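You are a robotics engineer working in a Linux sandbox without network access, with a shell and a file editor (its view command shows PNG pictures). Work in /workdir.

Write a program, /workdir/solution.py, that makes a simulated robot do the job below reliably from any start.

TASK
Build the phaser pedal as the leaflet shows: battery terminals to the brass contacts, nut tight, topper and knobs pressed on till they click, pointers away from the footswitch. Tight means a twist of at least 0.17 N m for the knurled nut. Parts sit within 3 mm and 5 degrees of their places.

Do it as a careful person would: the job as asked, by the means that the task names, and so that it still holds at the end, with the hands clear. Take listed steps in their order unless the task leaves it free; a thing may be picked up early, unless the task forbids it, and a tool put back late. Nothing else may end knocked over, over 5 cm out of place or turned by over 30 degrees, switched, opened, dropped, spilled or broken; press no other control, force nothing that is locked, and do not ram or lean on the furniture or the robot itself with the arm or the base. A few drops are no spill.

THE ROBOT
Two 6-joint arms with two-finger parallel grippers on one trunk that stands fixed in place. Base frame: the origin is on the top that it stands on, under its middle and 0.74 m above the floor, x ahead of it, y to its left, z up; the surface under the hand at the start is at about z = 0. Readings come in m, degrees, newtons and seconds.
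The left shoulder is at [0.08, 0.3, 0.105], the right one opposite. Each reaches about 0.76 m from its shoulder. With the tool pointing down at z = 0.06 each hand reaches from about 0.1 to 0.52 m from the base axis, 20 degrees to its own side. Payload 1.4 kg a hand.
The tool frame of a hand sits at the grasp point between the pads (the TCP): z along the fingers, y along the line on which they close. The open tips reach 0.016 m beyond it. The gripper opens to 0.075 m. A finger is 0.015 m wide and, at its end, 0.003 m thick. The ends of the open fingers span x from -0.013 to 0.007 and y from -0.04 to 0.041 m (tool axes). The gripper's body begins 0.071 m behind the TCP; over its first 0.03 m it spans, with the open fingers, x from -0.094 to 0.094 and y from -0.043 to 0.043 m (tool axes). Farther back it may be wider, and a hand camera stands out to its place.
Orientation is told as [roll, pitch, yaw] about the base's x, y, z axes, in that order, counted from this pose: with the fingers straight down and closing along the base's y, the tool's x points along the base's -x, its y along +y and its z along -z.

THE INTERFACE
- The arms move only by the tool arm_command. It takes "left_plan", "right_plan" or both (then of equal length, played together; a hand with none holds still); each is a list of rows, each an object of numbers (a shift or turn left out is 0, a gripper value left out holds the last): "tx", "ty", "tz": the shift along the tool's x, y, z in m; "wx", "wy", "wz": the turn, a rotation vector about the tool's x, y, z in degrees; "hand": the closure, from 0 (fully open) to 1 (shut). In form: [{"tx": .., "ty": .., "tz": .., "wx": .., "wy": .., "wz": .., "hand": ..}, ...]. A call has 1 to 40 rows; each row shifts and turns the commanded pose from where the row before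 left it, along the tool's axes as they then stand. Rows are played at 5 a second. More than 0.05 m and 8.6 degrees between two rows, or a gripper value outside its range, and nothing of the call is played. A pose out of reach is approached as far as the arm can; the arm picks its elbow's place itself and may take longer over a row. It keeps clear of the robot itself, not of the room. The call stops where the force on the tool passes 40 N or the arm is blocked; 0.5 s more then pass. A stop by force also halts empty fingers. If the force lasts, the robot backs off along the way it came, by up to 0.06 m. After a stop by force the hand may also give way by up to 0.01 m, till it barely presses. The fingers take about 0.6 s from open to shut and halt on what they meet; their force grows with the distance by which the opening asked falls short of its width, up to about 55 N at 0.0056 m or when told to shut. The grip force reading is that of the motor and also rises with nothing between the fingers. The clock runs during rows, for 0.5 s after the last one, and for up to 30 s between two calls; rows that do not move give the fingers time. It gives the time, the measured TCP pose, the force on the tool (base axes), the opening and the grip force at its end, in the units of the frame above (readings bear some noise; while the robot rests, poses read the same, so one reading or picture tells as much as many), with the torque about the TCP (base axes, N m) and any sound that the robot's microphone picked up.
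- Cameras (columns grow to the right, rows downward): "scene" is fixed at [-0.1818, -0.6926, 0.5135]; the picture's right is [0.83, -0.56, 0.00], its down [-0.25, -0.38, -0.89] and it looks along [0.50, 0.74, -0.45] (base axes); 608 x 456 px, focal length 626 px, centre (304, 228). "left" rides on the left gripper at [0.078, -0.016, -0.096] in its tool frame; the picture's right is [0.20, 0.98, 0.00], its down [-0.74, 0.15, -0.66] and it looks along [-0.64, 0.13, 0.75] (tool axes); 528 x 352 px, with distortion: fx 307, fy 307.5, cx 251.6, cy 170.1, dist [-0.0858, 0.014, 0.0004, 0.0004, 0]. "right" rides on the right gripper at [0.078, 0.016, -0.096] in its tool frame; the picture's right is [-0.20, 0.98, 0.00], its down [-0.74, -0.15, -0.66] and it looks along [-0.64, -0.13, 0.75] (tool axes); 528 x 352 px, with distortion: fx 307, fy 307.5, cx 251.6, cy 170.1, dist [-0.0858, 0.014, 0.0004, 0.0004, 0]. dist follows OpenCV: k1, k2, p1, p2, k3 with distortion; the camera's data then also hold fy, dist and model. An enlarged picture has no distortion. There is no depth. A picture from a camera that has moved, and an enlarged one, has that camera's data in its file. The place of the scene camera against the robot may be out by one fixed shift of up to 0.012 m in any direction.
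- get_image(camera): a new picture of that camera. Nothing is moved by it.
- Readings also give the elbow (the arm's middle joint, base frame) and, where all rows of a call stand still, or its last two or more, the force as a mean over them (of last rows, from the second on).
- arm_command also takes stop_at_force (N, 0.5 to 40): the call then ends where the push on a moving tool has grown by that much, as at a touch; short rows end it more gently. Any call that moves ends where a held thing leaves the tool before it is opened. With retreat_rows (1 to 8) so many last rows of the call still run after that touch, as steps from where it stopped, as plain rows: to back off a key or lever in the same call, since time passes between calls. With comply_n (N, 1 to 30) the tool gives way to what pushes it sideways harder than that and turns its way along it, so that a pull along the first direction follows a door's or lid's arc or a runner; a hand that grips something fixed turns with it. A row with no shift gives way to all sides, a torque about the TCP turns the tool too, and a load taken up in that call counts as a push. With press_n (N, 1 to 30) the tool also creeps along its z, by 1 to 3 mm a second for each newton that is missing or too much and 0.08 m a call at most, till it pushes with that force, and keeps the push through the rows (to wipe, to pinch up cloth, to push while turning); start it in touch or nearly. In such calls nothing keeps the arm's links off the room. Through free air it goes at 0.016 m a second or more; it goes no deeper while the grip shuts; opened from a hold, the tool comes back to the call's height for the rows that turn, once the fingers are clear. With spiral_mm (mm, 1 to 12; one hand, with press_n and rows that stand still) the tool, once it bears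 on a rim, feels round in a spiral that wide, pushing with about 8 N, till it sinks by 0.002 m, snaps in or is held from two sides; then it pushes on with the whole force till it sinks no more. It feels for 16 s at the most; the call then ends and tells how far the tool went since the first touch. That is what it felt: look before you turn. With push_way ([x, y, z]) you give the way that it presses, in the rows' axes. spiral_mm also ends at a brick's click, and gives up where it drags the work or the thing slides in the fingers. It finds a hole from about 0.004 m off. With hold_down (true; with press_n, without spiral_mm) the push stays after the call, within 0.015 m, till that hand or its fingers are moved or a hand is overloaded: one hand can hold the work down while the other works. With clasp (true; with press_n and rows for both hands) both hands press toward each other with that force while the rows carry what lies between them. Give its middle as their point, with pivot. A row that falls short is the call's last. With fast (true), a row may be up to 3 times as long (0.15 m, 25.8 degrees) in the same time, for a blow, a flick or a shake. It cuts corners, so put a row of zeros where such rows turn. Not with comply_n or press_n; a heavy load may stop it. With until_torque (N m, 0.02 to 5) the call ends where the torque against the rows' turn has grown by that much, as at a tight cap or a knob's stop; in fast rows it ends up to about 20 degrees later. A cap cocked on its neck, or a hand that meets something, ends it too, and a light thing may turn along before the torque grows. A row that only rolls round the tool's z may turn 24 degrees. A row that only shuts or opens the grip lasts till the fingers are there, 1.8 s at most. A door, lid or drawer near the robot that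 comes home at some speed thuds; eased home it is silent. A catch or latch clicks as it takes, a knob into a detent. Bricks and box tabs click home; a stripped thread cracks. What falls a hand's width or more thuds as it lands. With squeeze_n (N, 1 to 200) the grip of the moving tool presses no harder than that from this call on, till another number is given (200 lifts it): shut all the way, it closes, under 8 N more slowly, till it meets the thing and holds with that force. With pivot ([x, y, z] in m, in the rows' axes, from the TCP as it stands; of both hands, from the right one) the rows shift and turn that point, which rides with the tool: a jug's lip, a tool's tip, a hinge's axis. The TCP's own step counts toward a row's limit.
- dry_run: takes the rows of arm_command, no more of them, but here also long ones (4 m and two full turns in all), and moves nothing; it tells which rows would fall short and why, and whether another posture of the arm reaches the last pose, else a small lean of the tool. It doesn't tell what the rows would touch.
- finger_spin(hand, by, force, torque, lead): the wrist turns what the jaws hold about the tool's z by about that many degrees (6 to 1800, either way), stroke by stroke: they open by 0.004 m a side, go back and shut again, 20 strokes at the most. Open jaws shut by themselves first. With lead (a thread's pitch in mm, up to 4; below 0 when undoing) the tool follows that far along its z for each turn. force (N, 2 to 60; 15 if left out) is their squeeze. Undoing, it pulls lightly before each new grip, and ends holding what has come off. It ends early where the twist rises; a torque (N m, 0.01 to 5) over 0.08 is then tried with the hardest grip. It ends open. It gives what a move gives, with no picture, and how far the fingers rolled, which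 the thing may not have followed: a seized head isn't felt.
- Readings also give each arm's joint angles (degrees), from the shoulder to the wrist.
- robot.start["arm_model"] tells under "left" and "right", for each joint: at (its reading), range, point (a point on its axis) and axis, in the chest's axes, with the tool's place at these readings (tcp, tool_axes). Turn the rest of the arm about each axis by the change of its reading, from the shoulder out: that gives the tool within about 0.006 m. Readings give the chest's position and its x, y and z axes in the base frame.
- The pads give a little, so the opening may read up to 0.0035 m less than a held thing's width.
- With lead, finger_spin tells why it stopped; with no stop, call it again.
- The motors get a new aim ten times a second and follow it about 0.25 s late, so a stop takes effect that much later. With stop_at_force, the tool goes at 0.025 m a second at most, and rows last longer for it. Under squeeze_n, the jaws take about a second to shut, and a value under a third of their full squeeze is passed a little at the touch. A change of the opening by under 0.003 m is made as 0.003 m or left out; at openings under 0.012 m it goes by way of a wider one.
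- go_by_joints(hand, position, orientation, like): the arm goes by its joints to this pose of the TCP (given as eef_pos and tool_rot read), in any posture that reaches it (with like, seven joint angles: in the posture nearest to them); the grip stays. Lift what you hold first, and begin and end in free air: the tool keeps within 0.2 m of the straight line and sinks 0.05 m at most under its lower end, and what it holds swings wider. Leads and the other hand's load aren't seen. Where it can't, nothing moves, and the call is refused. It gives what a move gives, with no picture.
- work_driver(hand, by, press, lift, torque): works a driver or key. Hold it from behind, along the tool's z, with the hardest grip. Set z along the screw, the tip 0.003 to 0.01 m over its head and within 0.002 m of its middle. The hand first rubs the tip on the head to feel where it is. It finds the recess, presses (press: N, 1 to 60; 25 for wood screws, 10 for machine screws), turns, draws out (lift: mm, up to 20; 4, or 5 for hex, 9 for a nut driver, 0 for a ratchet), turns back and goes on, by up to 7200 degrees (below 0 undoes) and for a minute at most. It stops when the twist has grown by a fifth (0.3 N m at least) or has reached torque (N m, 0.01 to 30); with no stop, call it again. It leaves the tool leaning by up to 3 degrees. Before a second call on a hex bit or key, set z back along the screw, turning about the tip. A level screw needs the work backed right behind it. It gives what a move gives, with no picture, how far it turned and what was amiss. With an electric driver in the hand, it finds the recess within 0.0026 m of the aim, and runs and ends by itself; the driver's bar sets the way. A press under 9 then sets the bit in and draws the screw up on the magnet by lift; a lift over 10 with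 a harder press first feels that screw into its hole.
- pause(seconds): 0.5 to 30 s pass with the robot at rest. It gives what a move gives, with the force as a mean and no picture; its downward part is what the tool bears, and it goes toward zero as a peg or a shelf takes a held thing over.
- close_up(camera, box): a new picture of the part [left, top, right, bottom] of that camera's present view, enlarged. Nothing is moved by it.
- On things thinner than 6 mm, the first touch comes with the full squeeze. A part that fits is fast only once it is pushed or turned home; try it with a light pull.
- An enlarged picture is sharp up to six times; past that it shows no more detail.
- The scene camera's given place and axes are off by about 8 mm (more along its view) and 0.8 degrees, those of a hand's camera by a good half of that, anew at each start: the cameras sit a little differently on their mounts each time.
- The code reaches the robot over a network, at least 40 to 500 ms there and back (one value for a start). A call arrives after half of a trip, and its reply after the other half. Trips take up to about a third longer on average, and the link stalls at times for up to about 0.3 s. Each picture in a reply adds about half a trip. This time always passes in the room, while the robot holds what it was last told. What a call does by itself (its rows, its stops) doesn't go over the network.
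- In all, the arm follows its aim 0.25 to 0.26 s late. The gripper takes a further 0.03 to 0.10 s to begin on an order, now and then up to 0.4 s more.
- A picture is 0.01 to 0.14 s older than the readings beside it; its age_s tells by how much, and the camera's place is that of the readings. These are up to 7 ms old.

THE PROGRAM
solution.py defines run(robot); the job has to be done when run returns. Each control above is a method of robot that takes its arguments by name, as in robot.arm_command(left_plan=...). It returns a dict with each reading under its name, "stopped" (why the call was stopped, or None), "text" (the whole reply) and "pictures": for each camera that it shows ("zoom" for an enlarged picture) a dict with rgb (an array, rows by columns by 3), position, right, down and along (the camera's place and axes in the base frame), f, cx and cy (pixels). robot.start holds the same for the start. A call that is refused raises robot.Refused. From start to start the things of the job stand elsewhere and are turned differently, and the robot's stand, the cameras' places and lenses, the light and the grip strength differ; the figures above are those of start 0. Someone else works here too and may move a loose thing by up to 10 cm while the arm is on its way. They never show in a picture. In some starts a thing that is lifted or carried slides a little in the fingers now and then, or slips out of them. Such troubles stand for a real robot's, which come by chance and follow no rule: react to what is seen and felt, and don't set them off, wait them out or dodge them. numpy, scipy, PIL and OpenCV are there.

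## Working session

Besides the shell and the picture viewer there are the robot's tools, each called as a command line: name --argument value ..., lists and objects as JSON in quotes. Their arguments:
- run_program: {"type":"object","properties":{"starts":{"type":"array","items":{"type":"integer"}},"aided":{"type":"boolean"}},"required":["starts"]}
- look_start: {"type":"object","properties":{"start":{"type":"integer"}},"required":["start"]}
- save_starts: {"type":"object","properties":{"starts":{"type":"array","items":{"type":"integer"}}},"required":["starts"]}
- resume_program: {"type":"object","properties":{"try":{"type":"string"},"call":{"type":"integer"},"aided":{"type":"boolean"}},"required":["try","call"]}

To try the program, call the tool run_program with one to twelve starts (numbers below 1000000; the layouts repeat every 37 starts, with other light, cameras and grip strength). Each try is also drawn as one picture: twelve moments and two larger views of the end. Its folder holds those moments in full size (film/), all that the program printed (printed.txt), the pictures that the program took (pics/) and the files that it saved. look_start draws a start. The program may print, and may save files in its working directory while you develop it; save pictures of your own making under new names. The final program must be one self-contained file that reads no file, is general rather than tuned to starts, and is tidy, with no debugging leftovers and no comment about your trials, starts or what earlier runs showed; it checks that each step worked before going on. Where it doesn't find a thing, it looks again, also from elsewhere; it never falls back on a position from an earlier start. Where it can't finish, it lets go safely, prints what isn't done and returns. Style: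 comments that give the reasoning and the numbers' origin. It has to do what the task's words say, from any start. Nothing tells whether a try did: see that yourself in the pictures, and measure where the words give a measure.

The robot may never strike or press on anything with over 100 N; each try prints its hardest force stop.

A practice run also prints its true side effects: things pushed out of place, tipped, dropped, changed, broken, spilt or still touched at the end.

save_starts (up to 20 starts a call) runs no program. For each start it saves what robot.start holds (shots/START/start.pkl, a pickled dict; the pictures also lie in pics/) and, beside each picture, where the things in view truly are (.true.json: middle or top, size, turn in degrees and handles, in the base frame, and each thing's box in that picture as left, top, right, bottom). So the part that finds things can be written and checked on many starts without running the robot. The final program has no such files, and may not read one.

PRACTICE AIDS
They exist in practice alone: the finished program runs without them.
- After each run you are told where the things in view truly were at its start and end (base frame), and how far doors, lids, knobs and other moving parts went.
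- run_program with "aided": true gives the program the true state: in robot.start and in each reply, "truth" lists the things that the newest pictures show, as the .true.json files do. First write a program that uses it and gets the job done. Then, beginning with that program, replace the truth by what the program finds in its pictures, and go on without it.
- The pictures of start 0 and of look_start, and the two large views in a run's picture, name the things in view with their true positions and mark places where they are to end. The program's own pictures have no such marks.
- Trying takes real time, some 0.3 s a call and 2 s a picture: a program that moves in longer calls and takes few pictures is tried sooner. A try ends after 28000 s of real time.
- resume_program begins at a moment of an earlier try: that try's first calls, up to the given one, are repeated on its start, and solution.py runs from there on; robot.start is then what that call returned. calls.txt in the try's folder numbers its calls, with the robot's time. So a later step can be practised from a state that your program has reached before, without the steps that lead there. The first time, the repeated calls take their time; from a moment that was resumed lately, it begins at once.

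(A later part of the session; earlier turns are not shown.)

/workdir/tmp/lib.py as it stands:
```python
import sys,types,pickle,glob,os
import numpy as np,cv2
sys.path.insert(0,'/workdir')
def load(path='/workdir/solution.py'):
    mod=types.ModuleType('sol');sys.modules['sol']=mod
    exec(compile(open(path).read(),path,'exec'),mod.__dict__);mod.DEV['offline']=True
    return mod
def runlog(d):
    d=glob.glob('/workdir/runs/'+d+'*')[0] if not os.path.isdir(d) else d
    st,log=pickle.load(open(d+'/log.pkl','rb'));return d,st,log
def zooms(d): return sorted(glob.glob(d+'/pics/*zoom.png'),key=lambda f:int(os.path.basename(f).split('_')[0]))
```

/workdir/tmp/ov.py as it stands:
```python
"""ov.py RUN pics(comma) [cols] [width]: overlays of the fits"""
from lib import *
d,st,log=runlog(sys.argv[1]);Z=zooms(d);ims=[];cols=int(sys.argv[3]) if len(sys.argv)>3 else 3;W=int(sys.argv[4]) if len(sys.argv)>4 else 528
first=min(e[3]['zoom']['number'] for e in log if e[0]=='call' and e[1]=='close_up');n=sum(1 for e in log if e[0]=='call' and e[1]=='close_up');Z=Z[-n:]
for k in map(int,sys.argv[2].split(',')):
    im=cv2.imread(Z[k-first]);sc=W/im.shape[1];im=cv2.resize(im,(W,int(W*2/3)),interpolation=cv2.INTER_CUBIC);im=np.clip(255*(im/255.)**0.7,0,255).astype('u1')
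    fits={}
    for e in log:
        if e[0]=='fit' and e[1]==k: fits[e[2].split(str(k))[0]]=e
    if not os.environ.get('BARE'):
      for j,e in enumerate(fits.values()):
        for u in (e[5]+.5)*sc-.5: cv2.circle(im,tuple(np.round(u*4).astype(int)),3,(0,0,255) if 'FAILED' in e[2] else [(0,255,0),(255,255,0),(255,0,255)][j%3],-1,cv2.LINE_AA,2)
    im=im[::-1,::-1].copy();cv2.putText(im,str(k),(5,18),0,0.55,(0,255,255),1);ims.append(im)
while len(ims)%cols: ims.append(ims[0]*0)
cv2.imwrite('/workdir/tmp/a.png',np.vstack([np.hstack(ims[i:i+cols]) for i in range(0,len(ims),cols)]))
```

run_program --starts '[74,76,78,79,80,81,82,84,86,88,89,91]'

```text
start 74: the program ran to its end; ended at 411 s after 363 calls; force stops 0; side effects: none; picture: runs/035_start74/film.png
truly, at the start (base frame, m): pedal base middle [0.244, -0.054, 0.034], turned -108.0 degrees; pedal jack middle [0.176, 0.23, 0.016], turned -86.0 degrees; pedal jack middle [0.231, 0.234, 0.016], turned -86.0 degrees; block battery middle [0.296, 0.197, 0.015], turned -86.0 degrees; phaser circuit board middle [0.2, 0.161, 0.032], turned -86.0 degrees; pedal shell middle [0.24, -0.195, 0.027], turned -90.0 degrees; footswitch topper middle [0.21, -0.297, 0.013], turned 0.0 degrees; pointer knob middle [0.24, -0.253, 0.015], turned -90.0 degrees; pointer knob middle [0.27, -0.297, 0.015], turned -90.0 degrees; pointer knob middle [0.3, -0.253, 0.015], turned -90.0 degrees; teal band t-shirt middle [0.463, -0.321, 0.032], its own corners (two of the hem, then the upper outer ends) [[0.384, -0.325, 0.001], [0.456, -0.317, 0.001], [0.512, -0.419, 0.001], [0.408, -0.244, 0.001]], the middle of its top edge [0.547, -0.343, 0.005], 21% lying open; pedal leaflet middle [0.531, 0.249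, 0.133], turned -94.0 degrees; pedal hardware board middle [0.24, -0.235, 0.005], turned -90.0 degrees; pedal electronics board middle [0.238, 0.193, 0.008], turned -86.0 degrees; kitchen scale middle [0.23, 0.7, 0.149], turned -90.0 degrees; jacket middle [0.602, -0.117, 0.49], turned -85.0 degrees
truly, at the end (base frame, m): pedal base middle [0.244, -0.054, 0.034], turned -108.0 degrees; pedal jack middle [0.265, -0.08, 0.017], turned -108.0 degrees; pedal jack middle [0.277, -0.045, 0.017], turned 72.0 degrees; block battery middle [0.226, -0.048, 0.016], turned -109.0 degrees; phaser circuit board middle [0.274, -0.064, 0.044], turned -108.0 degrees; pedal shell middle [0.24, -0.195, 0.027], turned -90.0 degrees; knurled nut middle [0.18, -0.253, 0.011], turned 0.0 degrees; footswitch topper middle [0.21, -0.297, 0.013], turned 0.0 degrees; pointer knob middle [0.24, -0.253, 0.015], turned -90.0 degrees; pointer knob middle [0.27, -0.297, 0.015], turned -90.0 degrees; pointer knob middle [0.3, -0.253, 0.015], turned -90.0 degrees; pedal hardware board middle [0.24, -0.235, 0.005], turned -90.0 degrees; pedal electronics board middle [0.238, 0.193, 0.008], turned -86.0 degrees; teal band t-shirt middle [0.463, -0.321, 0.032], its own corners (two of the hem, then the upper outer ends) [[0.384, -0.325, 0.001], [0.456, -0.317, 0.001], [0.512, -0.419, 0.001], [0.408, -0.244, 0.001]], the middle of its top edge [0.547, -0.343, 0.005], 21% lying open; pedal leaflet middle [0.531, 0.249, 0.133], turned -94.0 degrees
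0 DROP battery; DROP battery; DROP battery; DROP board; hand does not get down to board; shift12; DROP board; DROP board; SHOVE; pedal is no longer where it was; ALL DONE
real 1152.7061171531677 cpu 92.534438743

start 76: the program ran to its end; ended at 1389 s after 883 calls; force stops 0; side effects: none; picture: runs/035_start76/film.png
truly, at the start (base frame, m): pedal base middle [0.268, -0.058, 0.034], turned -69.0 degrees; pedal jack middle [0.236, 0.237, 0.016], turned -102.0 degrees; pedal jack middle [0.289, 0.226, 0.016], turned -102.0 degrees; block battery middle [0.343, 0.173, 0.015], turned -102.0 degrees; phaser circuit board middle [0.241, 0.164, 0.032], turned -102.0 degrees; pedal shell middle [0.296, -0.201, 0.027], turned -88.0 degrees; knurled nut middle [0.238, -0.261, 0.011], turned 2.0 degrees; footswitch topper middle [0.269, -0.304, 0.013], turned 2.0 degrees; pointer knob middle [0.298, -0.259, 0.015], turned -88.0 degrees; pointer knob middle [0.329, -0.302, 0.015], turned -88.0 degrees; pointer knob middle [0.358, -0.258, 0.015], turned -88.0 degrees; teal band t-shirt middle [0.513, -0.321, 0.032], its own corners (two of the hem, then the upper outer ends) [[0.434, -0.325, 0.001], [0.506, -0.317, 0.001], [0.562, -0.419, 0.001], [0.458, -0.244, 0.001]], the middle of its top edge [0.597, -0.343, 0.005], 21% lying open; pedal hardware board middle [0.297, -0.241, 0.005], turned -88.0 degrees; pedal electronics board middle [0.286, 0.185, 0.008], turned -102.0 degrees; pedal leaflet middle [0.593, 0.253, 0.133], turned -88.0 degrees; toaster browning dial middle [0.422, 0.7, 0.178], turned to 100.0 degrees (shut 0.0, open 250.0)
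truly, at the end (base frame, m): pedal base middle [0.267, -0.058, 0.034], turned -70.0 degrees; pedal jack middle [0.287, -0.031, 0.017], turned 110.0 degrees; pedal shell middle [0.267, -0.059, 0.028], turned -70.0 degrees; knurled nut middle [0.221, -0.075, 0.053], turned 27.0 degrees; footswitch topper middle [0.221, -0.075, 0.066], turned 20.0 degrees; pointer knob middle [0.305, -0.029, 0.059], turned -69.0 degrees; pointer knob middle [0.315, -0.056, 0.059], turned -69.0 degrees; pointer knob middle [0.285, -0.052, 0.059], turned -69.0 degrees; pedal electronics board middle [0.286, 0.185, 0.008], turned -102.0 degrees; pedal hardware board middle [0.298, -0.241, 0.005], turned -88.0 degrees; teal band t-shirt middle [0.513, -0.321, 0.032], its own corners (two of the hem, then the upper outer ends) [[0.434, -0.325, 0.001], [0.506, -0.317, 0.001], [0.562, -0.419, 0.001], [0.458, -0.244, 0.001]], the middle of its top edge [0.597, -0.343, 0.005], 21% lying open; pedal leaflet middle [0.593, 0.253, 0.133], turned -88.0 degrees
truly, parts that move: toaster browning dial turns from 0 (shut) to 250 (open) degrees: 100 at the start, 100 to 100 on the way, 100 at the end; heated propagator lamp switch turns from 0 (shut) to 48 (open) degrees: -0 at the start, -0 to -0 on the way, -0 at the end; heated propagator warmth selector turns from 0 (shut) to 150 (open) degrees: 0 at the start, 0 to 0 on the way, 0 at the end
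1 DROP first jack; shift93; first jack or its neighbour is no ; shift89; shift93; shift89; DROP shell; SHOVE; pedal is no longer where it was; DROP nut; DROP topper; DROP red knob; shift119; red knob is no longer where it was; shift90; right hand was held up on its way; shift90; hand does not get down to red knob; shift90; right hand was held up on its way; shift90; hand does not get down to red knob; shift90; hand does not get down to red knob; shift90; ALL DONE
real 3331.9878549575806 cpu 137.143971665

start 78: the program ran to its end; ended at 548 s after 437 calls; force stops 0; side effects: none; picture: runs/035_start78/film.png
truly, at the start (base frame, m): pedal base middle [0.298, -0.021, 0.034], turned -94.0 degrees; pedal jack middle [0.226, 0.27, 0.016], turned -91.0 degrees; pedal jack middle [0.281, 0.269, 0.016], turned -91.0 degrees; block battery middle [0.344, 0.228, 0.015], turned -91.0 degrees; phaser circuit board middle [0.246, 0.199, 0.032], turned -91.0 degrees; pedal shell middle [0.298, -0.16, 0.027], turned -93.0 degrees; footswitch topper middle [0.262, -0.26, 0.013], turned -3.0 degrees; pointer knob middle [0.294, -0.218, 0.015], turned -93.0 degrees; pointer knob middle [0.322, -0.264, 0.015], turned -93.0 degrees; pointer knob middle [0.354, -0.222, 0.015], turned -93.0 degrees; teal band t-shirt middle [0.513, -0.271, 0.032], its own corners (two of the hem, then the upper outer ends) [[0.434, -0.275, 0.001], [0.506, -0.267, 0.001], [0.562, -0.369, 0.001], [0.458, -0.194, 0.001]], the middle of its top edge [0.597, -0.293, 0.005], 21% lying open; pedal electronics board middle [0.286, 0.228, 0.008], turned -91.0 degrees; pedal hardware board middle [0.295, -0.2, 0.005], turned -93.0 degrees; pedal leaflet middle [0.587, 0.295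, 0.133], turned -93.0 degrees
truly, at the end (base frame, m): pedal base middle [0.298, -0.021, 0.034], turned -94.0 degrees; pedal jack middle [0.324, -0.042, 0.017], turned -94.0 degrees; block battery middle [0.279, -0.021, 0.016], turned -94.0 degrees; phaser circuit board middle [0.329, -0.023, 0.044], turned -94.0 degrees; pedal shell middle [0.298, -0.16, 0.027], turned -93.0 degrees; knurled nut middle [0.234, -0.215, 0.011], turned -3.0 degrees; footswitch topper middle [0.262, -0.26, 0.013], turned -3.0 degrees; pointer knob middle [0.294, -0.218, 0.015], turned -93.0 degrees; pointer knob middle [0.322, -0.264, 0.015], turned -93.0 degrees; pointer knob middle [0.354, -0.222, 0.015], turned -93.0 degrees; pedal hardware board middle [0.295, -0.2, 0.005], turned -93.0 degrees; pedal electronics board middle [0.285, 0.228, 0.008], turned -91.0 degrees; teal band t-shirt middle [0.513, -0.271, 0.032], its own corners (two of the hem, then the upper outer ends) [[0.434, -0.275, 0.001], [0.506, -0.267, 0.001], [0.562, -0.369, 0.001], [0.458, -0.194, 0.001]], the middle of its top edge [0.597, -0.293, 0.005], 21% lying open; pedal leaflet middle [0.587, 0.295, 0.133], turned -93.0 degrees
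0 DROP battery; shift176; shift92; DROP battery; shift174; shift92; DROP battery; DROP board; board slipped out of fingers; DROP board; SHOVE; board slipped out of fingers; pedal is no longer where it was; ALL DONE
real 1400.4735729694366 cpu 118.007460782

start 79: the program ran to its end; ended at 558 s after 405 calls; force stops 0; side effects: none; picture: runs/035_start79/film.png
truly, at the start (base frame, m): pedal base middle [0.258, -0.037, 0.034], turned -93.0 degrees; pedal jack middle [0.229, 0.272, 0.016], turned -88.0 degrees; pedal jack middle [0.284, 0.274, 0.016], turned -88.0 degrees; block battery middle [0.348, 0.236, 0.015], turned -88.0 degrees; phaser circuit board middle [0.251, 0.202, 0.032], turned -88.0 degrees; pedal shell middle [0.291, -0.15, 0.027], turned -87.0 degrees; pointer knob middle [0.354, -0.204, 0.015], turned -87.0 degrees; teal band t-shirt middle [0.513, -0.271, 0.032], its own corners (two of the hem, then the upper outer ends) [[0.434, -0.275, 0.001], [0.506, -0.267, 0.001], [0.562, -0.369, 0.001], [0.458, -0.194, 0.001]], the middle of its top edge [0.597, -0.293, 0.005], 21% lying open; pedal electronics board middle [0.29, 0.234, 0.008], turned -88.0 degrees; pedal leaflet middle [0.582, 0.295, 0.133], turned -93.0 degrees; pedal hardware board middle [0.294, -0.19, 0.005], turned -87.0 degrees
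truly, at the end (base frame, m): pedal base middle [0.258, -0.037, 0.034], turned -93.0 degrees; pedal jack middle [0.285, -0.056, 0.017], turned -93.0 degrees; pedal jack middle [0.287, -0.02, 0.017], turned 87.0 degrees; block battery middle [0.265, 0.171, 0.019], turned -172.0 degrees; phaser circuit board middle [0.24, 0.207, 0.032], turned -80.0 degrees; pedal shell middle [0.291, -0.15, 0.027], turned -87.0 degrees; knurled nut middle [0.235, -0.211, 0.011], turned 3.0 degrees; footswitch topper middle [0.267, -0.253, 0.013], turned 3.0 degrees; pointer knob middle [0.295, -0.208, 0.015], turned -87.0 degrees; pointer knob middle [0.327, -0.25, 0.015], turned -87.0 degrees; pointer knob middle [0.354, -0.204, 0.015], turned -87.0 degrees; pedal electronics board middle [0.29, 0.234, 0.008], turned -88.0 degrees; pedal hardware board middle [0.294, -0.19, 0.005], turned -87.0 degrees; pedal leaflet middle [0.582, 0.295, 0.133], turned -93.0 degrees; teal band t-shirt middle [0.513, -0.271, 0.032], its own corners (two of the hem, then the upper outer ends) [[0.434, -0.275, 0.001], [0.506, -0.267, 0.001], [0.562, -0.369, 0.001], [0.458, -0.194, 0.001]], the middle of its top edge [0.597, -0.293, 0.005], 21% lying open
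0 DROP battery; shift149; battery is no longer where it was; battery or its neighbour is no lon; shift23; battery or its neighbour is no lon; shift179; shift28; battery or its neighbour is no lon; shift91; DROP battery; DROP battery; shift179; shift92; battery slipped out of fingers; shift154; battery is no longer where it was; shift159; battery is no longer where it was; shift159; battery is no longer where it was
real 1352.749576330185 cpu 136.038472603

start 80: the program ran to its end; ended at 790 s after 722 calls; force stops 0; side effects: none; picture: runs/035_start80/film.png
truly, at the start (base frame, m): pedal base middle [0.247, -0.048, 0.034], turned -82.0 degrees; pedal jack middle [0.23, 0.22, 0.016], turned -90.0 degrees; pedal jack middle [0.285, 0.219, 0.016], turned -90.0 degrees; block battery middle [0.348, 0.178, 0.015], turned -90.0 degrees; phaser circuit board middle [0.249, 0.149, 0.032], turned -90.0 degrees; pedal shell middle [0.302, -0.202, 0.027], turned -95.0 degrees; knurled nut middle [0.237, -0.254, 0.011], turned -5.0 degrees; footswitch topper middle [0.263, -0.301, 0.013], turned -5.0 degrees; pointer knob middle [0.297, -0.26, 0.015], turned -95.0 degrees; pointer knob middle [0.323, -0.306, 0.015], turned -95.0 degrees; pointer knob middle [0.357, -0.265, 0.015], turned -95.0 degrees; teal band t-shirt middle [0.513, -0.321, 0.032], its own corners (two of the hem, then the upper outer ends) [[0.434, -0.325, 0.001], [0.506, -0.317, 0.001], [0.562, -0.419, 0.001], [0.458, -0.244, 0.001]], the middle of its top edge [0.597, -0.343, 0.005], 21% lying open; pedal hardware board middle [0.298, -0.242, 0.005], turned -95.0 degrees; pedal leaflet middle [0.57, 0.256, 0.133], turned -88.0 degrees; pedal electronics board middle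 [0.29, 0.179, 0.008], turned -90.0 degrees; toaster browning dial middle [0.422, 0.7, 0.178], turned to 100.0 degrees (shut 0.0, open 250.0)
truly, at the end (base frame, m): pedal base middle [0.247, -0.048, 0.034], turned -82.0 degrees; pedal jack middle [0.272, -0.026, 0.017], turned 98.0 degrees; block battery middle [0.228, -0.051, 0.016], turned -83.0 degrees; pedal shell middle [0.247, -0.049, 0.028], turned -82.0 degrees; knurled nut middle [0.199, -0.055, 0.053], turned -101.0 degrees; footswitch topper middle [0.199, -0.055, 0.066], turned -84.0 degrees; pointer knob middle [0.29, -0.028, 0.059], turned -82.0 degrees; pointer knob middle [0.294, -0.056, 0.059], turned -82.0 degrees; pointer knob middle [0.266, -0.046, 0.059], turned -82.0 degrees; pedal electronics board middle [0.29, 0.179, 0.008], turned -90.0 degrees; pedal hardware board middle [0.299, -0.241, 0.005], turned -95.0 degrees; teal band t-shirt middle [0.513, -0.321, 0.032], its own corners (two of the hem, then the upper outer ends) [[0.434, -0.325, 0.001], [0.506, -0.317, 0.001], [0.562, -0.419, 0.001], [0.458, -0.244, 0.001]], the middle of its top edge [0.597, -0.343, 0.005], 21% lying open; pedal leaflet middle [0.57, 0.256, 0.133], turned -88.0 degrees
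truly, parts that move: toaster browning dial turns from 0 (shut) to 250 (open) degrees: 100 at the start, 100 to 100 on the way, 100 at the end
1 DROP first jack; DROP shell; DROP nut; shift90; SHOVE; pedal is no longer where it was; DROP topper; shift180; shift84; DROP black knob; ALL DONE
real 2186.1606884002686 cpu 83.456289931

start 81: the program ran to its end; ended at 646 s after 1822 calls; force stops 0; side effects: none; picture: runs/035_start81/film.png
truly, at the start (base frame, m): pedal base middle [0.285, -0.066, 0.034], turned -67.0 degrees; pedal jack middle [0.228, 0.221, 0.016], turned -94.0 degrees; pedal jack middle [0.282, 0.218, 0.016], turned -94.0 degrees; block battery middle [0.343, 0.173, 0.015], turned -94.0 degrees; phaser circuit board middle [0.243, 0.15, 0.032], turned -94.0 degrees; pedal shell middle [0.299, -0.204, 0.027], turned -96.0 degrees; knurled nut middle [0.234, -0.255, 0.011], turned -6.0 degrees; footswitch topper middle [0.259, -0.302, 0.013], turned -6.0 degrees; pointer knob middle [0.293, -0.262, 0.015], turned -96.0 degrees; pointer knob middle [0.318, -0.309, 0.015], turned -96.0 degrees; pointer knob middle [0.353, -0.268, 0.015], turned -96.0 degrees; teal band t-shirt middle [0.513, -0.321, 0.032], its own corners (two of the hem, then the upper outer ends) [[0.434, -0.325, 0.001], [0.506, -0.317, 0.001], [0.562, -0.419, 0.001], [0.458, -0.244, 0.001]], the middle of its top edge [0.597, -0.343, 0.005], 21% lying open; pedal hardware board middle [0.295, -0.244, 0.005], turned -96.0 degrees; pedal leaflet middle [0.593, 0.259, 0.133], turned -89.0 degrees; pedal electronics board middle [0.285, 0.177, 0.008], turned -94.0 degrees; toaster browning dial middle [0.422, 0.7, 0.178], turned to 100.0 degrees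 (shut 0.0, open 250.0)
truly, at the end (base frame, m): pedal base middle [0.285, -0.066, 0.034], turned -67.0 degrees; pedal jack middle [0.318, -0.072, 0.017], turned -67.0 degrees; pedal jack middle [0.303, -0.037, 0.017], turned 113.0 degrees; block battery middle [0.299, 0.135, 0.024], turned 25.0 degrees; phaser circuit board middle [0.243, 0.15, 0.032], turned -92.0 degrees; pedal shell middle [0.299, -0.204, 0.027], turned -96.0 degrees; knurled nut middle [0.234, -0.255, 0.011], turned -6.0 degrees; footswitch topper middle [0.259, -0.302, 0.013], turned -6.0 degrees; pointer knob middle [0.293, -0.262, 0.015], turned -96.0 degrees; pointer knob middle [0.318, -0.309, 0.015], turned -96.0 degrees; pointer knob middle [0.353, -0.268, 0.015], turned -96.0 degrees; pedal electronics board middle [0.285, 0.177, 0.008], turned -94.0 degrees; pedal hardware board middle [0.295, -0.244, 0.005], turned -96.0 degrees; pedal leaflet middle [0.593, 0.259, 0.133], turned -89.0 degrees; teal band t-shirt middle [0.513, -0.321, 0.032], its own corners (two of the hem, then the upper outer ends) [[0.434, -0.325, 0.001], [0.506, -0.317, 0.001], [0.562, -0.419, 0.001], [0.458, -0.244, 0.001]], the middle of its top edge [0.597, -0.343, 0.005], 21% lying open
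truly, parts that move: toaster browning dial turns from 0 (shut) to 250 (open) degrees: 100 at the start, 100 to 100 on the way, 100 at the end
0 DROP battery; DROP battery; DROP battery; shift99; hand does not get down to battery; shift94; no hand can take battery as it lie; shift94; hand does not get down to battery; shift94; no hand can take battery as it lie; shift94; hand does not get down to battery; shift99; no hand can take battery as it lie; shift99; hand does not get down to battery
real 2015.900259256363 cpu 141.211607862

start 82: the program ran to its end; ended at 472 s after 412 calls; force stops 0; side effects: none; picture: runs/035_start82/film.png
truly, at the start (base frame, m): pedal base middle [0.301, -0.043, 0.034], turned -93.0 degrees; pedal jack middle [0.248, 0.27, 0.016], turned -88.0 degrees; pedal jack middle [0.303, 0.272, 0.016], turned -88.0 degrees; block battery middle [0.367, 0.233, 0.015], turned -88.0 degrees; phaser circuit board middle [0.27, 0.2, 0.032], turned -88.0 degrees; pedal shell middle [0.288, -0.15, 0.027], turned -89.0 degrees; knurled nut middle [0.229, -0.209, 0.011], turned 1.0 degrees; footswitch topper middle [0.259, -0.252, 0.013], turned 1.0 degrees; pointer knob middle [0.289, -0.208, 0.015], turned -89.0 degrees; pointer knob middle [0.319, -0.251, 0.015], turned -89.0 degrees; pointer knob middle [0.349, -0.207, 0.015], turned -89.0 degrees; teal band t-shirt middle [0.513, -0.271, 0.032], its own corners (two of the hem, then the upper outer ends) [[0.434, -0.275, 0.001], [0.506, -0.267, 0.001], [0.562, -0.369, 0.001], [0.458, -0.194, 0.001]], the middle of its top edge [0.597, -0.293, 0.005], 21% lying open; pedal electronics board middle [0.309, 0.231, 0.008], turned -88.0 degrees; pedal hardware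 board middle [0.289, -0.19, 0.005], turned -89.0 degrees; pedal leaflet middle [0.596, 0.305, 0.133], turned -89.0 degrees
truly, at the end (base frame, m): pedal base middle [0.301, -0.043, 0.034], turned -93.0 degrees; pedal jack middle [0.328, -0.063, 0.017], turned -93.0 degrees; pedal jack middle [0.33, -0.026, 0.017], turned 87.0 degrees; block battery middle [0.282, -0.042, 0.016], turned -94.0 degrees; phaser circuit board middle [0.332, -0.045, 0.044], turned -93.0 degrees; pedal shell middle [0.288, -0.15, 0.027], turned -89.0 degrees; knurled nut middle [0.229, -0.209, 0.011], turned 1.0 degrees; footswitch topper middle [0.259, -0.252, 0.013], turned 1.0 degrees; pointer knob middle [0.289, -0.208, 0.015], turned -89.0 degrees; pointer knob middle [0.319, -0.251, 0.015], turned -89.0 degrees; pointer knob middle [0.349, -0.207, 0.015], turned -89.0 degrees; pedal hardware board middle [0.289, -0.19, 0.005], turned -89.0 degrees; teal band t-shirt middle [0.513, -0.271, 0.032], its own corners (two of the hem, then the upper outer ends) [[0.434, -0.275, 0.001], [0.506, -0.267, 0.001], [0.562, -0.369, 0.001], [0.458, -0.194, 0.001]], the middle of its top edge [0.597, -0.293, 0.005], 21% lying open; pedal electronics board middle [0.309, 0.231, 0.008], turned -88.0 degrees; pedal leaflet middle [0.596, 0.305, 0.133], turned -89.0 degrees
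truly, parts that move: heated propagator lamp switch turns from 0 (shut) to 48 (open) degrees: -0 at the start, -0 to -0 on the way, -0 at the end
0 DROP battery; DROP battery; DROP battery; DROP board; hand does not get down to board; shift13; DROP board; shift102; shift102; DROP board; ALL DONE
real 1283.8872423171997 cpu 105.249692096

start 84: the program ran to its end; ended at 416 s after 332 calls; force stops 0; side effects: none; picture: runs/035_start84/film.png
truly, at the start (base frame, m): pedal base middle [0.296, -0.056, 0.034], turned -97.0 degrees; pedal jack middle [0.242, 0.229, 0.016], turned -100.0 degrees; pedal jack middle [0.297, 0.22, 0.016], turned -100.0 degrees; block battery middle [0.352, 0.169, 0.015], turned -100.0 degrees; phaser circuit board middle [0.25, 0.156, 0.032], turned -100.0 degrees; pedal shell middle [0.299, -0.208, 0.027], turned -90.0 degrees; knurled nut middle [0.239, -0.267, 0.011], turned 0.0 degrees; footswitch topper middle [0.269, -0.31, 0.013], turned 0.0 degrees; pointer knob middle [0.299, -0.266, 0.015], turned -90.0 degrees; pointer knob middle [0.329, -0.31, 0.015], turned -90.0 degrees; pointer knob middle [0.359, -0.266, 0.015], turned -90.0 degrees; teal band t-shirt middle [0.513, -0.321, 0.032], its own corners (two of the hem, then the upper outer ends) [[0.434, -0.325, 0.001], [0.506, -0.317, 0.001], [0.562, -0.419, 0.001], [0.458, -0.244, 0.001]], the middle of its top edge [0.597, -0.343, 0.005], 21% lying open; pedal hardware board middle [0.299, -0.248, 0.005], turned -90.0 degrees; pedal leaflet middle [0.577, 0.254, 0.133], turned -88.0 degrees; pedal electronics board middle [0.295, 0.179, 0.008], turned -100.0 degrees; kitchen scale middle [0.28, 0.7, 0.149], turned -90.0 degrees
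truly, at the end (base frame, m): pedal base middle [0.296, -0.056, 0.034], turned -97.0 degrees; pedal jack middle [0.321, -0.078, 0.017], turned -97.0 degrees; pedal jack middle [0.326, -0.042, 0.017], turned 83.0 degrees; block battery middle [0.277, -0.055, 0.016], turned -97.0 degrees; phaser circuit board middle [0.328, -0.06, 0.044], turned -97.0 degrees; pedal shell middle [0.299, -0.208, 0.027], turned -90.0 degrees; knurled nut middle [0.239, -0.267, 0.011], turned 0.0 degrees; footswitch topper middle [0.269, -0.31, 0.013], turned 0.0 degrees; pointer knob middle [0.299, -0.266, 0.015], turned -90.0 degrees; pointer knob middle [0.329, -0.31, 0.015], turned -90.0 degrees; pointer knob middle [0.359, -0.266, 0.015], turned -90.0 degrees; pedal hardware board middle [0.299, -0.248, 0.005], turned -90.0 degrees; pedal electronics board middle [0.295, 0.179, 0.008], turned -100.0 degrees; teal band t-shirt middle [0.513, -0.321, 0.032], its own corners (two of the hem, then the upper outer ends) [[0.434, -0.325, 0.001], [0.506, -0.317, 0.001], [0.562, -0.419, 0.001], [0.458, -0.244, 0.001]], the middle of its top edge [0.597, -0.343, 0.005], 21% lying open; pedal leaflet middle [0.577, 0.254, 0.133], turned -88.0 degrees
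0 DROP battery; DROP battery; DROP battery; DROP board; shift103; DROP board; DROP board; ALL DONE
real 1100.499799489975 cpu 79.633807288

start 86: the program ran to its end; ended at 974 s after 903 calls; force stops 0; side effects: none; picture: runs/035_start86/film.png
truly, at the start (base frame, m): pedal base middle [0.22, -0.05, 0.034], turned -92.0 degrees; pedal jack middle [0.185, 0.215, 0.016], turned -80.0 degrees; pedal jack middle [0.239, 0.224, 0.016], turned -80.0 degrees; block battery middle [0.308, 0.195, 0.015], turned -80.0 degrees; phaser circuit board middle [0.216, 0.149, 0.032], turned -80.0 degrees; pedal shell middle [0.24, -0.195, 0.027], turned -90.0 degrees; knurled nut middle [0.18, -0.253, 0.011], turned 0.0 degrees; footswitch topper middle [0.21, -0.297, 0.013], turned 0.0 degrees; pointer knob middle [0.24, -0.253, 0.015], turned -90.0 degrees; pointer knob middle [0.27, -0.297, 0.015], turned -90.0 degrees; pointer knob middle [0.3, -0.253, 0.015], turned -90.0 degrees; teal band t-shirt middle [0.463, -0.321, 0.032], its own corners (two of the hem, then the upper outer ends) [[0.384, -0.325, 0.001], [0.456, -0.317, 0.001], [0.512, -0.419, 0.001], [0.408, -0.244, 0.001]], the middle of its top edge [0.547, -0.343, 0.005], 21% lying open; pedal leaflet middle [0.516, 0.254, 0.133], turned -88.0 degrees; pedal hardware board middle [0.24, -0.235, 0.005], turned -90.0 degrees; pedal electronics board middle [0.251, 0.185, 0.008], turned -80.0 degrees; toaster browning dial middle [0.372, 0.7, 0.178], turned to 100.0 degrees (shut 0.0, open 250.0)
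truly, at the end (base frame, m): pedal base middle [0.22, -0.049, 0.034], turned -92.0 degrees; pedal jack middle [0.249, -0.032, 0.017], turned 88.0 degrees; pedal shell middle [0.219, -0.049, 0.028], turned -92.0 degrees; knurled nut middle [0.171, -0.047, 0.053], turned 97.0 degrees; footswitch topper middle [0.171, -0.047, 0.066], turned -137.0 degrees; pointer knob middle [0.266, -0.037, 0.059], turned -91.0 degrees; pointer knob middle [0.265, -0.065, 0.059], turned -91.0 degrees; pointer knob middle [0.238, -0.05, 0.059], turned -91.0 degrees; pedal hardware board middle [0.241, -0.235, 0.005], turned -90.0 degrees; pedal electronics board middle [0.251, 0.185, 0.008], turned -80.0 degrees; teal band t-shirt middle [0.463, -0.321, 0.032], its own corners (two of the hem, then the upper outer ends) [[0.384, -0.325, 0.001], [0.456, -0.317, 0.001], [0.512, -0.419, 0.001], [0.408, -0.244, 0.001]], the middle of its top edge [0.547, -0.343, 0.005], 21% lying open; pedal leaflet middle [0.516, 0.254, 0.133], turned -88.0 degrees
truly, parts that move: toaster browning dial turns from 0 (shut) to 250 (open) degrees: 100 at the start, 100 to 100 on the way, 100 at the end
1 DROP first jack; shift61; DROP shell; DROP nut; DROP topper; SHOVE; pedal is no longer where it was; DROP cream knob; shift91; shift90; shift180; shift91; ALL DONE
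real 2728.8388862609863 cpu 190.191199107

start 88: the program ran to its end; ended at 500 s after 407 calls; force stops 0; side effects: none; picture: runs/035_start88/film.png
truly, at the start (base frame, m): pedal base middle [0.245, -0.013, 0.034], turned -91.0 degrees; pedal jack middle [0.199, 0.281, 0.016], turned -103.0 degrees; block battery middle [0.306, 0.216, 0.015], turned -103.0 degrees; phaser circuit board middle [0.204, 0.208, 0.032], turned -103.0 degrees; pedal shell middle [0.249, -0.158, 0.027], turned -91.0 degrees; knurled nut middle [0.188, -0.215, 0.011], turned -1.0 degrees; footswitch topper middle [0.217, -0.26, 0.013], turned -1.0 degrees; pointer knob middle [0.248, -0.216, 0.015], turned -91.0 degrees; pointer knob middle [0.277, -0.261, 0.015], turned -91.0 degrees; pointer knob middle [0.308, -0.217, 0.015], turned -91.0 degrees; teal band t-shirt middle [0.463, -0.271, 0.032], its own corners (two of the hem, then the upper outer ends) [[0.384, -0.275, 0.001], [0.456, -0.267, 0.001], [0.512, -0.369, 0.001], [0.408, -0.194, 0.001]], the middle of its top edge [0.547, -0.293, 0.005], 21% lying open; pedal leaflet middle [0.517, 0.302, 0.133], turned -96.0 degrees; pedal electronics board middle [0.249, 0.228, 0.008], turned -103.0 degrees; pedal hardware board middle [0.248, -0.198, 0.005], turned -91.0 degrees
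truly, at the end (base frame, m): pedal base middle [0.245, -0.013, 0.034], turned -92.0 degrees; pedal jack middle [0.272, -0.032, 0.017], turned -92.0 degrees; pedal jack middle [0.273, 0.004, 0.017], turned 88.0 degrees; block battery middle [0.226, -0.012, 0.016], turned -91.0 degrees; phaser circuit board middle [0.276, -0.015, 0.044], turned -92.0 degrees; pedal shell middle [0.249, -0.158, 0.027], turned -91.0 degrees; knurled nut middle [0.188, -0.215, 0.011], turned -1.0 degrees; footswitch topper middle [0.217, -0.26, 0.013], turned -1.0 degrees; pointer knob middle [0.248, -0.216, 0.015], turned -91.0 degrees; pointer knob middle [0.277, -0.261, 0.015], turned -91.0 degrees; pointer knob middle [0.308, -0.217, 0.015], turned -91.0 degrees; pedal hardware board middle [0.248, -0.198, 0.005], turned -91.0 degrees; pedal electronics board middle [0.249, 0.228, 0.008], turned -103.0 degrees; teal band t-shirt middle [0.463, -0.271, 0.032], its own corners (two of the hem, then the upper outer ends) [[0.384, -0.275, 0.001], [0.456, -0.267, 0.001], [0.512, -0.369, 0.001], [0.408, -0.194, 0.001]], the middle of its top edge [0.547, -0.293, 0.005], 21% lying open; pedal leaflet middle [0.517, 0.302, 0.133], turned -96.0 degrees
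0 DROP battery; DROP battery; shift179; shift88; DROP battery; DROP board; DROP board; DROP board; hand does not get down to board; shift13; SHOVE; pedal is no longer where it was; ALL DONE
real 1301.6336779594421 cpu 110.108363406

start 89: the program ran to its end; ended at 1163 s after 896 calls; force stops 0; side effects: none; picture: runs/035_start89/film.png
truly, at the start (base frame, m): pedal base middle [0.244, -0.015, 0.034], turned -90.0 degrees; pedal jack middle [0.238, 0.272, 0.016], turned -94.0 degrees; pedal jack middle [0.293, 0.268, 0.016], turned -94.0 degrees; block battery middle [0.353, 0.222, 0.015], turned -94.0 degrees; phaser circuit board middle [0.253, 0.2, 0.032], turned -94.0 degrees; pedal shell middle [0.288, -0.16, 0.027], turned -86.0 degrees; knurled nut middle [0.231, -0.221, 0.011], turned 4.0 degrees; footswitch topper middle [0.264, -0.263, 0.013], turned 4.0 degrees; teal band t-shirt middle [0.513, -0.271, 0.032], its own corners (two of the hem, then the upper outer ends) [[0.434, -0.275, 0.001], [0.506, -0.267, 0.001], [0.562, -0.369, 0.001], [0.458, -0.194, 0.001]], the middle of its top edge [0.597, -0.293, 0.005], 21% lying open; pedal electronics board middle [0.295, 0.227, 0.008], turned -94.0 degrees; pedal leaflet middle [0.579, 0.302, 0.133], turned -92.0 degrees; pedal hardware board middle [0.29, -0.199, 0.005], turned -86.0 degrees
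truly, at the end (base frame, m): pedal base middle [0.244, -0.015, 0.034], turned -90.0 degrees; pedal jack middle [0.272, -0.033, 0.017], turned -90.0 degrees; pedal jack middle [0.272, 0.004, 0.017], turned 90.0 degrees; block battery middle [0.226, -0.016, 0.016], turned -90.0 degrees; phaser circuit board middle [0.276, -0.015, 0.044], turned -90.0 degrees; pedal shell middle [0.288, -0.16, 0.027], turned -86.0 degrees; knurled nut middle [0.231, -0.221, 0.011], turned 4.0 degrees; footswitch topper middle [0.264, -0.263, 0.013], turned 4.0 degrees; pointer knob middle [0.291, -0.217, 0.015], turned -86.0 degrees; pointer knob middle [0.324, -0.259, 0.015], turned -86.0 degrees; pointer knob middle [0.351, -0.214, 0.015], turned -86.0 degrees; pedal hardware board middle [0.29, -0.199, 0.005], turned -86.0 degrees; pedal electronics board middle [0.295, 0.227, 0.008], turned -94.0 degrees; teal band t-shirt middle [0.513, -0.271, 0.032], its own corners (two of the hem, then the upper outer ends) [[0.434, -0.275, 0.001], [0.506, -0.267, 0.001], [0.562, -0.369, 0.001], [0.458, -0.194, 0.001]], the middle of its top edge [0.597, -0.293, 0.005], 21% lying open; pedal leaflet middle [0.579, 0.302, 0.133], turned -92.0 degrees
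0 first jack is no longer where it w; DROP battery; DROP battery; shift170; battery or its neighbour is no lon; shift179; battery slipped out of fingers; shift178; shift178; shift92; shift178; shift92; shift178; shift92; shift178; shift92; shift178; shift92; shift178; shift88; DROP battery; shift89; battery slipped out of fingers; shift22; battery is no longer where it was; shift177; shift92; DROP board; DROP board; board slipped out of fingers; ALL DONE
real 2667.2536766529083 cpu 229.703567769

start 91: the program ran to its end; ended at 618 s after 464 calls; force stops 0; side effects: none; picture: runs/035_start91/film.png
truly, at the start (base frame, m): pedal base middle [0.281, -0.06, 0.034], turned -98.0 degrees; pedal jack middle [0.244, 0.228, 0.016], turned -82.0 degrees; pedal jack middle [0.298, 0.236, 0.016], turned -82.0 degrees; block battery middle [0.366, 0.204, 0.015], turned -82.0 degrees; phaser circuit board middle [0.273, 0.161, 0.032], turned -82.0 degrees; pedal shell middle [0.29, -0.195, 0.027], turned -90.0 degrees; knurled nut middle [0.23, -0.253, 0.011], turned 0.0 degrees; footswitch topper middle [0.26, -0.297, 0.013], turned 0.0 degrees; pointer knob middle [0.29, -0.253, 0.015], turned -90.0 degrees; pointer knob middle [0.32, -0.297, 0.015], turned -90.0 degrees; pointer knob middle [0.35, -0.253, 0.015], turned -90.0 degrees; teal band t-shirt middle [0.513, -0.321, 0.032], its own corners (two of the hem, then the upper outer ends) [[0.434, -0.325, 0.001], [0.506, -0.317, 0.001], [0.562, -0.419, 0.001], [0.458, -0.244, 0.001]], the middle of its top edge [0.597, -0.343, 0.005], 21% lying open; pedal hardware board middle [0.29, -0.235, 0.005], turned -90.0 degrees; pedal electronics board middle [0.308, 0.196, 0.008], turned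 -82.0 degrees; pedal leaflet middle [0.586, 0.24, 0.133], turned -90.0 degrees; toaster browning dial middle [0.422, 0.7, 0.178], turned to 100.0 degrees (shut 0.0, open 250.0)
truly, at the end (base frame, m): pedal base middle [0.28, -0.06, 0.034], turned -99.0 degrees; pedal jack middle [0.305, -0.083, 0.017], turned -98.0 degrees; pedal jack middle [0.311, -0.046, 0.017], turned 81.0 degrees; block battery middle [0.262, -0.057, 0.016], turned -98.0 degrees; phaser circuit board middle [0.26, 0.21, 0.028], turned -142.0 degrees; pedal shell middle [0.29, -0.195, 0.027], turned -90.0 degrees; knurled nut middle [0.23, -0.253, 0.011], turned 0.0 degrees; footswitch topper middle [0.26, -0.297, 0.013], turned 0.0 degrees; pointer knob middle [0.29, -0.253, 0.015], turned -90.0 degrees; pointer knob middle [0.32, -0.297, 0.015], turned -90.0 degrees; pointer knob middle [0.35, -0.253, 0.015], turned -90.0 degrees; pedal electronics board middle [0.309, 0.196, 0.008], turned -82.0 degrees; pedal hardware board middle [0.29, -0.235, 0.005], turned -90.0 degrees; pedal leaflet middle [0.586, 0.24, 0.133], turned -90.0 degrees; teal band t-shirt middle [0.513, -0.321, 0.032], its own corners (two of the hem, then the upper outer ends) [[0.434, -0.325, 0.001], [0.506, -0.317, 0.001], [0.562, -0.419, 0.001], [0.458, -0.244, 0.001]], the middle of its top edge [0.597, -0.343, 0.005], 21% lying open
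truly, parts that move: toaster browning dial turns from 0 (shut) to 250 (open) degrees: 100 at the start, 100 to 100 on the way, 100 at the end
0 DROP battery; DROP battery; DROP battery; shift178; battery or its neighbour is no lon; shift178; shift177; shift92; DROP board; DROP board; fingers did not close on board; DROP board; hand does not get down to board; shift12; hand does not get down to board; shift12; no hand can take board as it lies; hand does not get down to board; shift12; hand does not get down to board
real 1555.793694972992 cpu 149.67353743
```

```bash
cd /workdir; f() { grep -v "see \|rival\|dry \|fingers \|standby\|CHECKPOINT\|arm_command\|watch" runs/035_start$1/trace.txt | cut -c1-170; }; f 91 | tail -52
```

```text
322 418.4   TROUBLE DROP circuit board
329 424.1    found fallen circuit board l137 0.34/0.77 at [269.36 209.85  11.33] t7 y-75.5
330 424.1   grip circuit board 0 5 14
334 437.9   pick circuit board: miss [ -2.33  -0.85 -61.98  -0.28   0.06  -0.17] F 0.1
336 440.1   pick circuit board: miss [ -0.82   0.87 -31.36   0.23   0.3    0.4 ] F 0.8
338 442.0   pick circuit board: miss [ 0.13  0.62  0.69  0.05  0.03 -0.01] F 0.0
339 443.5   gripped circuit board: opening 42.3
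348 451.5    found fallen circuit board l143 0.39/0.78 at [269.86 210.51  11.32] t7 y-75.8
349 451.5   grip circuit board 0 5 14
353 465.3   pick circuit board: miss [ -2.24  -1.07 -63.42   0.19   0.11  -0.26] F -0.4
355 467.5   pick circuit board: miss [ -0.28   0.6  -31.78   0.04   0.15  -0.13] F 2.1
357 469.3   pick circuit board: miss [-0.37  0.33 -1.27 -0.07  0.06 -0.22] F 1.4
359 470.8   pick circuit board: miss [-0.27  0.19  0.56 -0.2  -0.03 -0.08] F 1.3
360 472.6   gripped circuit board: opening 35.4
361 472.6   held circuit board: [-0.14  0.27 -0.58  0.   -0.25 -0.09]
365 479.2   TROUBLE DROP circuit board
372 483.9    found fallen circuit board l151 0.38/0.77 at [255.6  205.72  10.61] t13 y-52.0
373 483.9   grip circuit board 0 5 14
377 496.8   pick circuit board: miss [ -2.5    0.79 -65.67   0.14  -0.13   0.43] F 1.1
379 499.2   pick circuit board: miss [ -0.42   0.24 -34.29  -0.05  -0.11  -0.07] F 1.0
381 500.7   pick circuit board: miss [ -0.43   0.21 -33.67  -0.22  -0.03  -0.04] F 0.1
383 502.3   pick circuit board: miss [  1.05  -0.1  -32.48  -0.09   0.08  -0.11] F 0.4
385 503.8   pick circuit board: miss [  1.55  -0.25 -33.17   0.04  -0.19  -0.14] F -0.2
387 505.4   pick circuit board: miss [ -0.28   0.12 -33.24  -0.26   0.07   0.09] F -0.7
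389 506.9   pick circuit board: miss [  0.69   0.16 -32.93   0.18  -0.04   0.13] F 0.5
391 508.5   pick circuit board: miss [  0.1   -0.47 -32.79  -0.07   0.02   0.14] F -0.4
393 511.3   TROUBLE the hand does not get down to the circuit board
400 516.2    found fallen circuit board l162 0.48/0.78 at [256.93 206.17  10.69] t12 y-52.1
402 516.2   shift circuit board by left w68 past 4.4 leans 7 -5 landing 0
406 529.1   pick circuit board: miss [ -2.19   1.26 -82.27  -0.06   0.63   0.4 ] F -0.8
408 531.4   pick circuit board: miss [  1.28   0.07 -48.76  -0.02   0.04  -0.07] F 0.4
410 533.6   pick circuit board: miss [-0.34  0.49 -9.06  0.46 -0.03 -0.34] F 9.7
411 535.6   TROUBLE the hand does not get down to the circuit board
418 540.6    found fallen circuit board l168 0.25/0.77 at [256.1  206.28  11.18] t12 y-52.1
418 540.6   TROUBLE no hand can take the circuit board as it lies
425 566.4    found fallen circuit board l170 0.44/0.78 at [256.69 206.08  10.88] t12 y-52.0
426 566.4   grip circuit board 0 5 14
430 579.2   pick circuit board: miss [ -3.69   0.3  -63.98   0.3   -0.12   0.1 ] F -1.6
432 581.4   pick circuit board: miss [  0.8   -0.98 -33.03   0.03  -0.     0.02] F 1.1
434 583.0   pick circuit board: miss [ -1.04  -0.23 -33.25   0.01   0.05   0.03] F 1.3
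436 584.5   pick circuit board: miss [ -0.1    0.56 -33.27  -0.02  -0.03  -0.01] F 0.1
438 586.1   pick circuit board: miss [ -0.     0.5  -33.49  -0.01  -0.02  -0.01] F 0.6
440 587.7   pick circuit board: miss [  0.01   0.51 -33.39  -0.02  -0.01  -0.07] F 0.6
442 589.3   pick circuit board: miss [  0.75   0.24 -33.01  -0.07  -0.06  -0.04] F 0.7
444 590.8   pick circuit board: miss [ -0.8    0.71 -34.64   0.03   0.16  -0.02] F 0.2
446 593.6   TROUBLE the hand does not get down to the circuit board
453 598.6    found fallen circuit board l181 0.32/0.78 at [256.51 205.79  10.18] t12 y-52.0
455 598.6   shift circuit board by left w68 past 4.5 leans 7 -5 landing 0
459 611.5   pick circuit board: miss [ -1.81  -0.64 -82.2    0.08   0.38   0.13] F 1.5
461 613.6   pick circuit board: miss [  1.02  -0.52 -50.14  -0.04  -0.14  -0.33] F 1.3
463 615.8   pick circuit board: miss [ 0.45  0.26 -9.34  0.02  0.06 -0.17] F 9.6
464 617.8   TROUBLE the hand does not get down to the circuit board
```

```bash
cd /workdir && f() { grep -v "rival\|dry \|fingers \|standby\|CHECKPOINT\|arm_command\|watch\|see base\|see circ\|see first\|see second" runs/035_start$1/trace.txt | cut -c1-150; }; f 79 | grep -A200 "DROP battery" | grep "found\|FAILED\|TROUBLE\|shift\|set down\|gripped\|held" | head -70
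```

```text
 99 116.0   TROUBLE DROP battery
107 123.0    found fallen battery l58 0.53/0.81 at [286.74 168.91  28.61] t149 y97.3
109 123.0   shift battery by left w45.8 past 5.0 leans 29 30 landing 100
121 141.0    see battery l64 0.01/0.22 s12 len 194 d[-0.35  0.21 -1.09  0.   -0.   -0.28] FAILED
121 141.0   TROUBLE the battery is no longer where it was
144 189.7    found fallen battery l76 0.43/0.70 at [285.46 172.5   10.84] t23 y-79.4
149 204.2    found circuit board l78 0.55/0.78 at [240.62 207.23  15.72] 0.6
149 204.2   TROUBLE the battery or its neighbour is no longer where it was
151 204.2   shift battery by left w45.8 past 5.0 leans 23 5 landing 0
154 218.4    see battery l79 0.43/0.54 s13 len 207 d[-0.62  1.16  2.88 -0.22  0.14  0.15] FAILED
155 218.4    see battery l80 0.24/0.39 s16 len 208 d[-0.83  1.03  3.57  0.17  0.15  0.12] FAILED
156 218.4    found fallen battery l81 0.49/0.82 at [286.28 171.12  21.88] t179 y100.6
156 218.4   TROUBLE the battery or its neighbour is no longer where it was
160 218.4   shift battery by left w45.8 past 5.0 leans 34 -35 landing 120
171 234.2   gripped battery: opening 45.2
172 234.2   held battery: [-3.1   0.26  1.63 -0.29 -0.08 -0.24]
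173 234.2   set down battery at [338.96 237.13  23.63] t110 y-105 lean 35
190 263.7    found fallen battery l92 0.45/0.71 at [337.07 236.92  14.78] t28 y-105.3
192 263.7   shift battery by left w45.8 past 5.0 leans 13 -15 landing 0
195 276.5    see battery l93 0.31/0.54 s5 len 225 d[-0.59 -1.19 -1.89 -0.06 -0.    0.1 ] FAILED
196 276.5    see battery l94 0.29/0.43 s3 len 224 d[-0.94 -0.58  0.6  -0.08 -0.2  -0.38] FAILED
197 276.5    found fallen battery l95 0.53/0.81 at [334.81 227.61  19.46] t91 y-105.7
197 276.5   TROUBLE the battery or its neighbour is no longer where it was
199 276.5   shift battery by left w45.8 past 5.0 leans 36 35 landing 20
208 292.0   gripped battery: opening 45.2
209 292.0   held battery: [-0.79 -0.72 -0.19  2.48  2.27  2.25]
210 292.0   set down battery at [251.74 279.43  11.2 ] t18 y-0 lean 35
224 310.5    found fallen battery l103 0.29/0.81 at [253.53 278.79   7.05] t2 y-1.7
234 327.4   gripped battery: opening 25.3
235 327.4   held battery: [-0.89 -0.12 -0.7   0.93  0.    0.35]
239 334.3   TROUBLE DROP battery
246 339.2    found fallen battery l110 0.56/0.83 at [293.3  251.45   6.97] t1 y43.1
262 359.6   gripped battery: opening 25.1
263 359.6   held battery: [-0.75 -0.06  0.26  0.05 -0.13  0.08]
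267 368.6   TROUBLE DROP battery
274 375.6    found fallen battery l120 0.50/0.83 at [278.36 263.33  22.16] t179 y136.3
276 375.6   shift battery by left w45.8 past 3.1 leans 36 35 landing 120
285 390.5   gripped battery: opening 45.2
286 390.5   held battery: [-0.17  0.1  -1.1   0.41 -0.19  0.48]
287 390.5   set down battery at [342.86 251.94  23.86] t110 y-105 lean 35
304 420.2    found fallen battery l130 0.50/0.75 at [345.57 260.79  19.79] t92 y-104.3
306 420.2   shift battery by left w45.8 past 5.0 leans 37 -35 landing 20
317 441.2   gripped battery: opening 45.2
318 441.2   held battery: [-0.06 -0.5  -2.17  1.72 -0.55  1.82]
319 441.2   set down battery at [338.83 243.74  10.4 ] t19 y-2 lean 35
333 460.6    found fallen battery l139 0.60/0.81 at [341.3  245.75   5.38] t2 y1.7
347 480.5   gripped battery: opening 25.1
348 480.5   held battery: [-0.18  0.06 -0.35 -0.35 -0.09 -0.37]
349 483.9   TROUBLE the battery slipped out of the fingers
363 508.4    found fallen battery l153 0.44/0.78 at [264.03 168.6   24.9 ] t154 y-82.6
365 508.4   shift battery by left w45.8 past 5.0 leans 34 30 landing 100
373 521.3    see battery l157 0.31/0.50 s12 len 189 d[-0.04 -0.36 -0.41 -0.41 -0.42  0.02] FAILED
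373 521.3   TROUBLE the battery is no longer where it was
381 527.8    found fallen battery l159 0.46/0.75 at [263.85 169.42  23.91] t159 y-82.7
383 527.8   shift battery by left w45.8 past 5.0 leans 34 35 landing 100
389 540.0    see battery l162 0.37/0.58 s6 len 192 d[-0.14  0.43 -0.17 -0.37  0.22  0.08] FAILED
389 540.0   TROUBLE the battery is no longer where it was
397 546.1    found fallen battery l164 0.45/0.75 at [263.9  169.08  23.07] t159 y-82.7
399 546.1   shift battery by left w45.8 past 5.0 leans 34 35 landing 100
405 558.1    see battery l167 0.38/0.58 s3 len 192 d[-0.3  -0.17  0.63 -0.16  0.15  0.11] FAILED
405 558.1   TROUBLE the battery is no longer where it was
```

```bash
cd /workdir/tmp && python3 ov.py 035_start79 58,63,64,76,81,92,95,153,157 3 520
```

```text
(no output)
```

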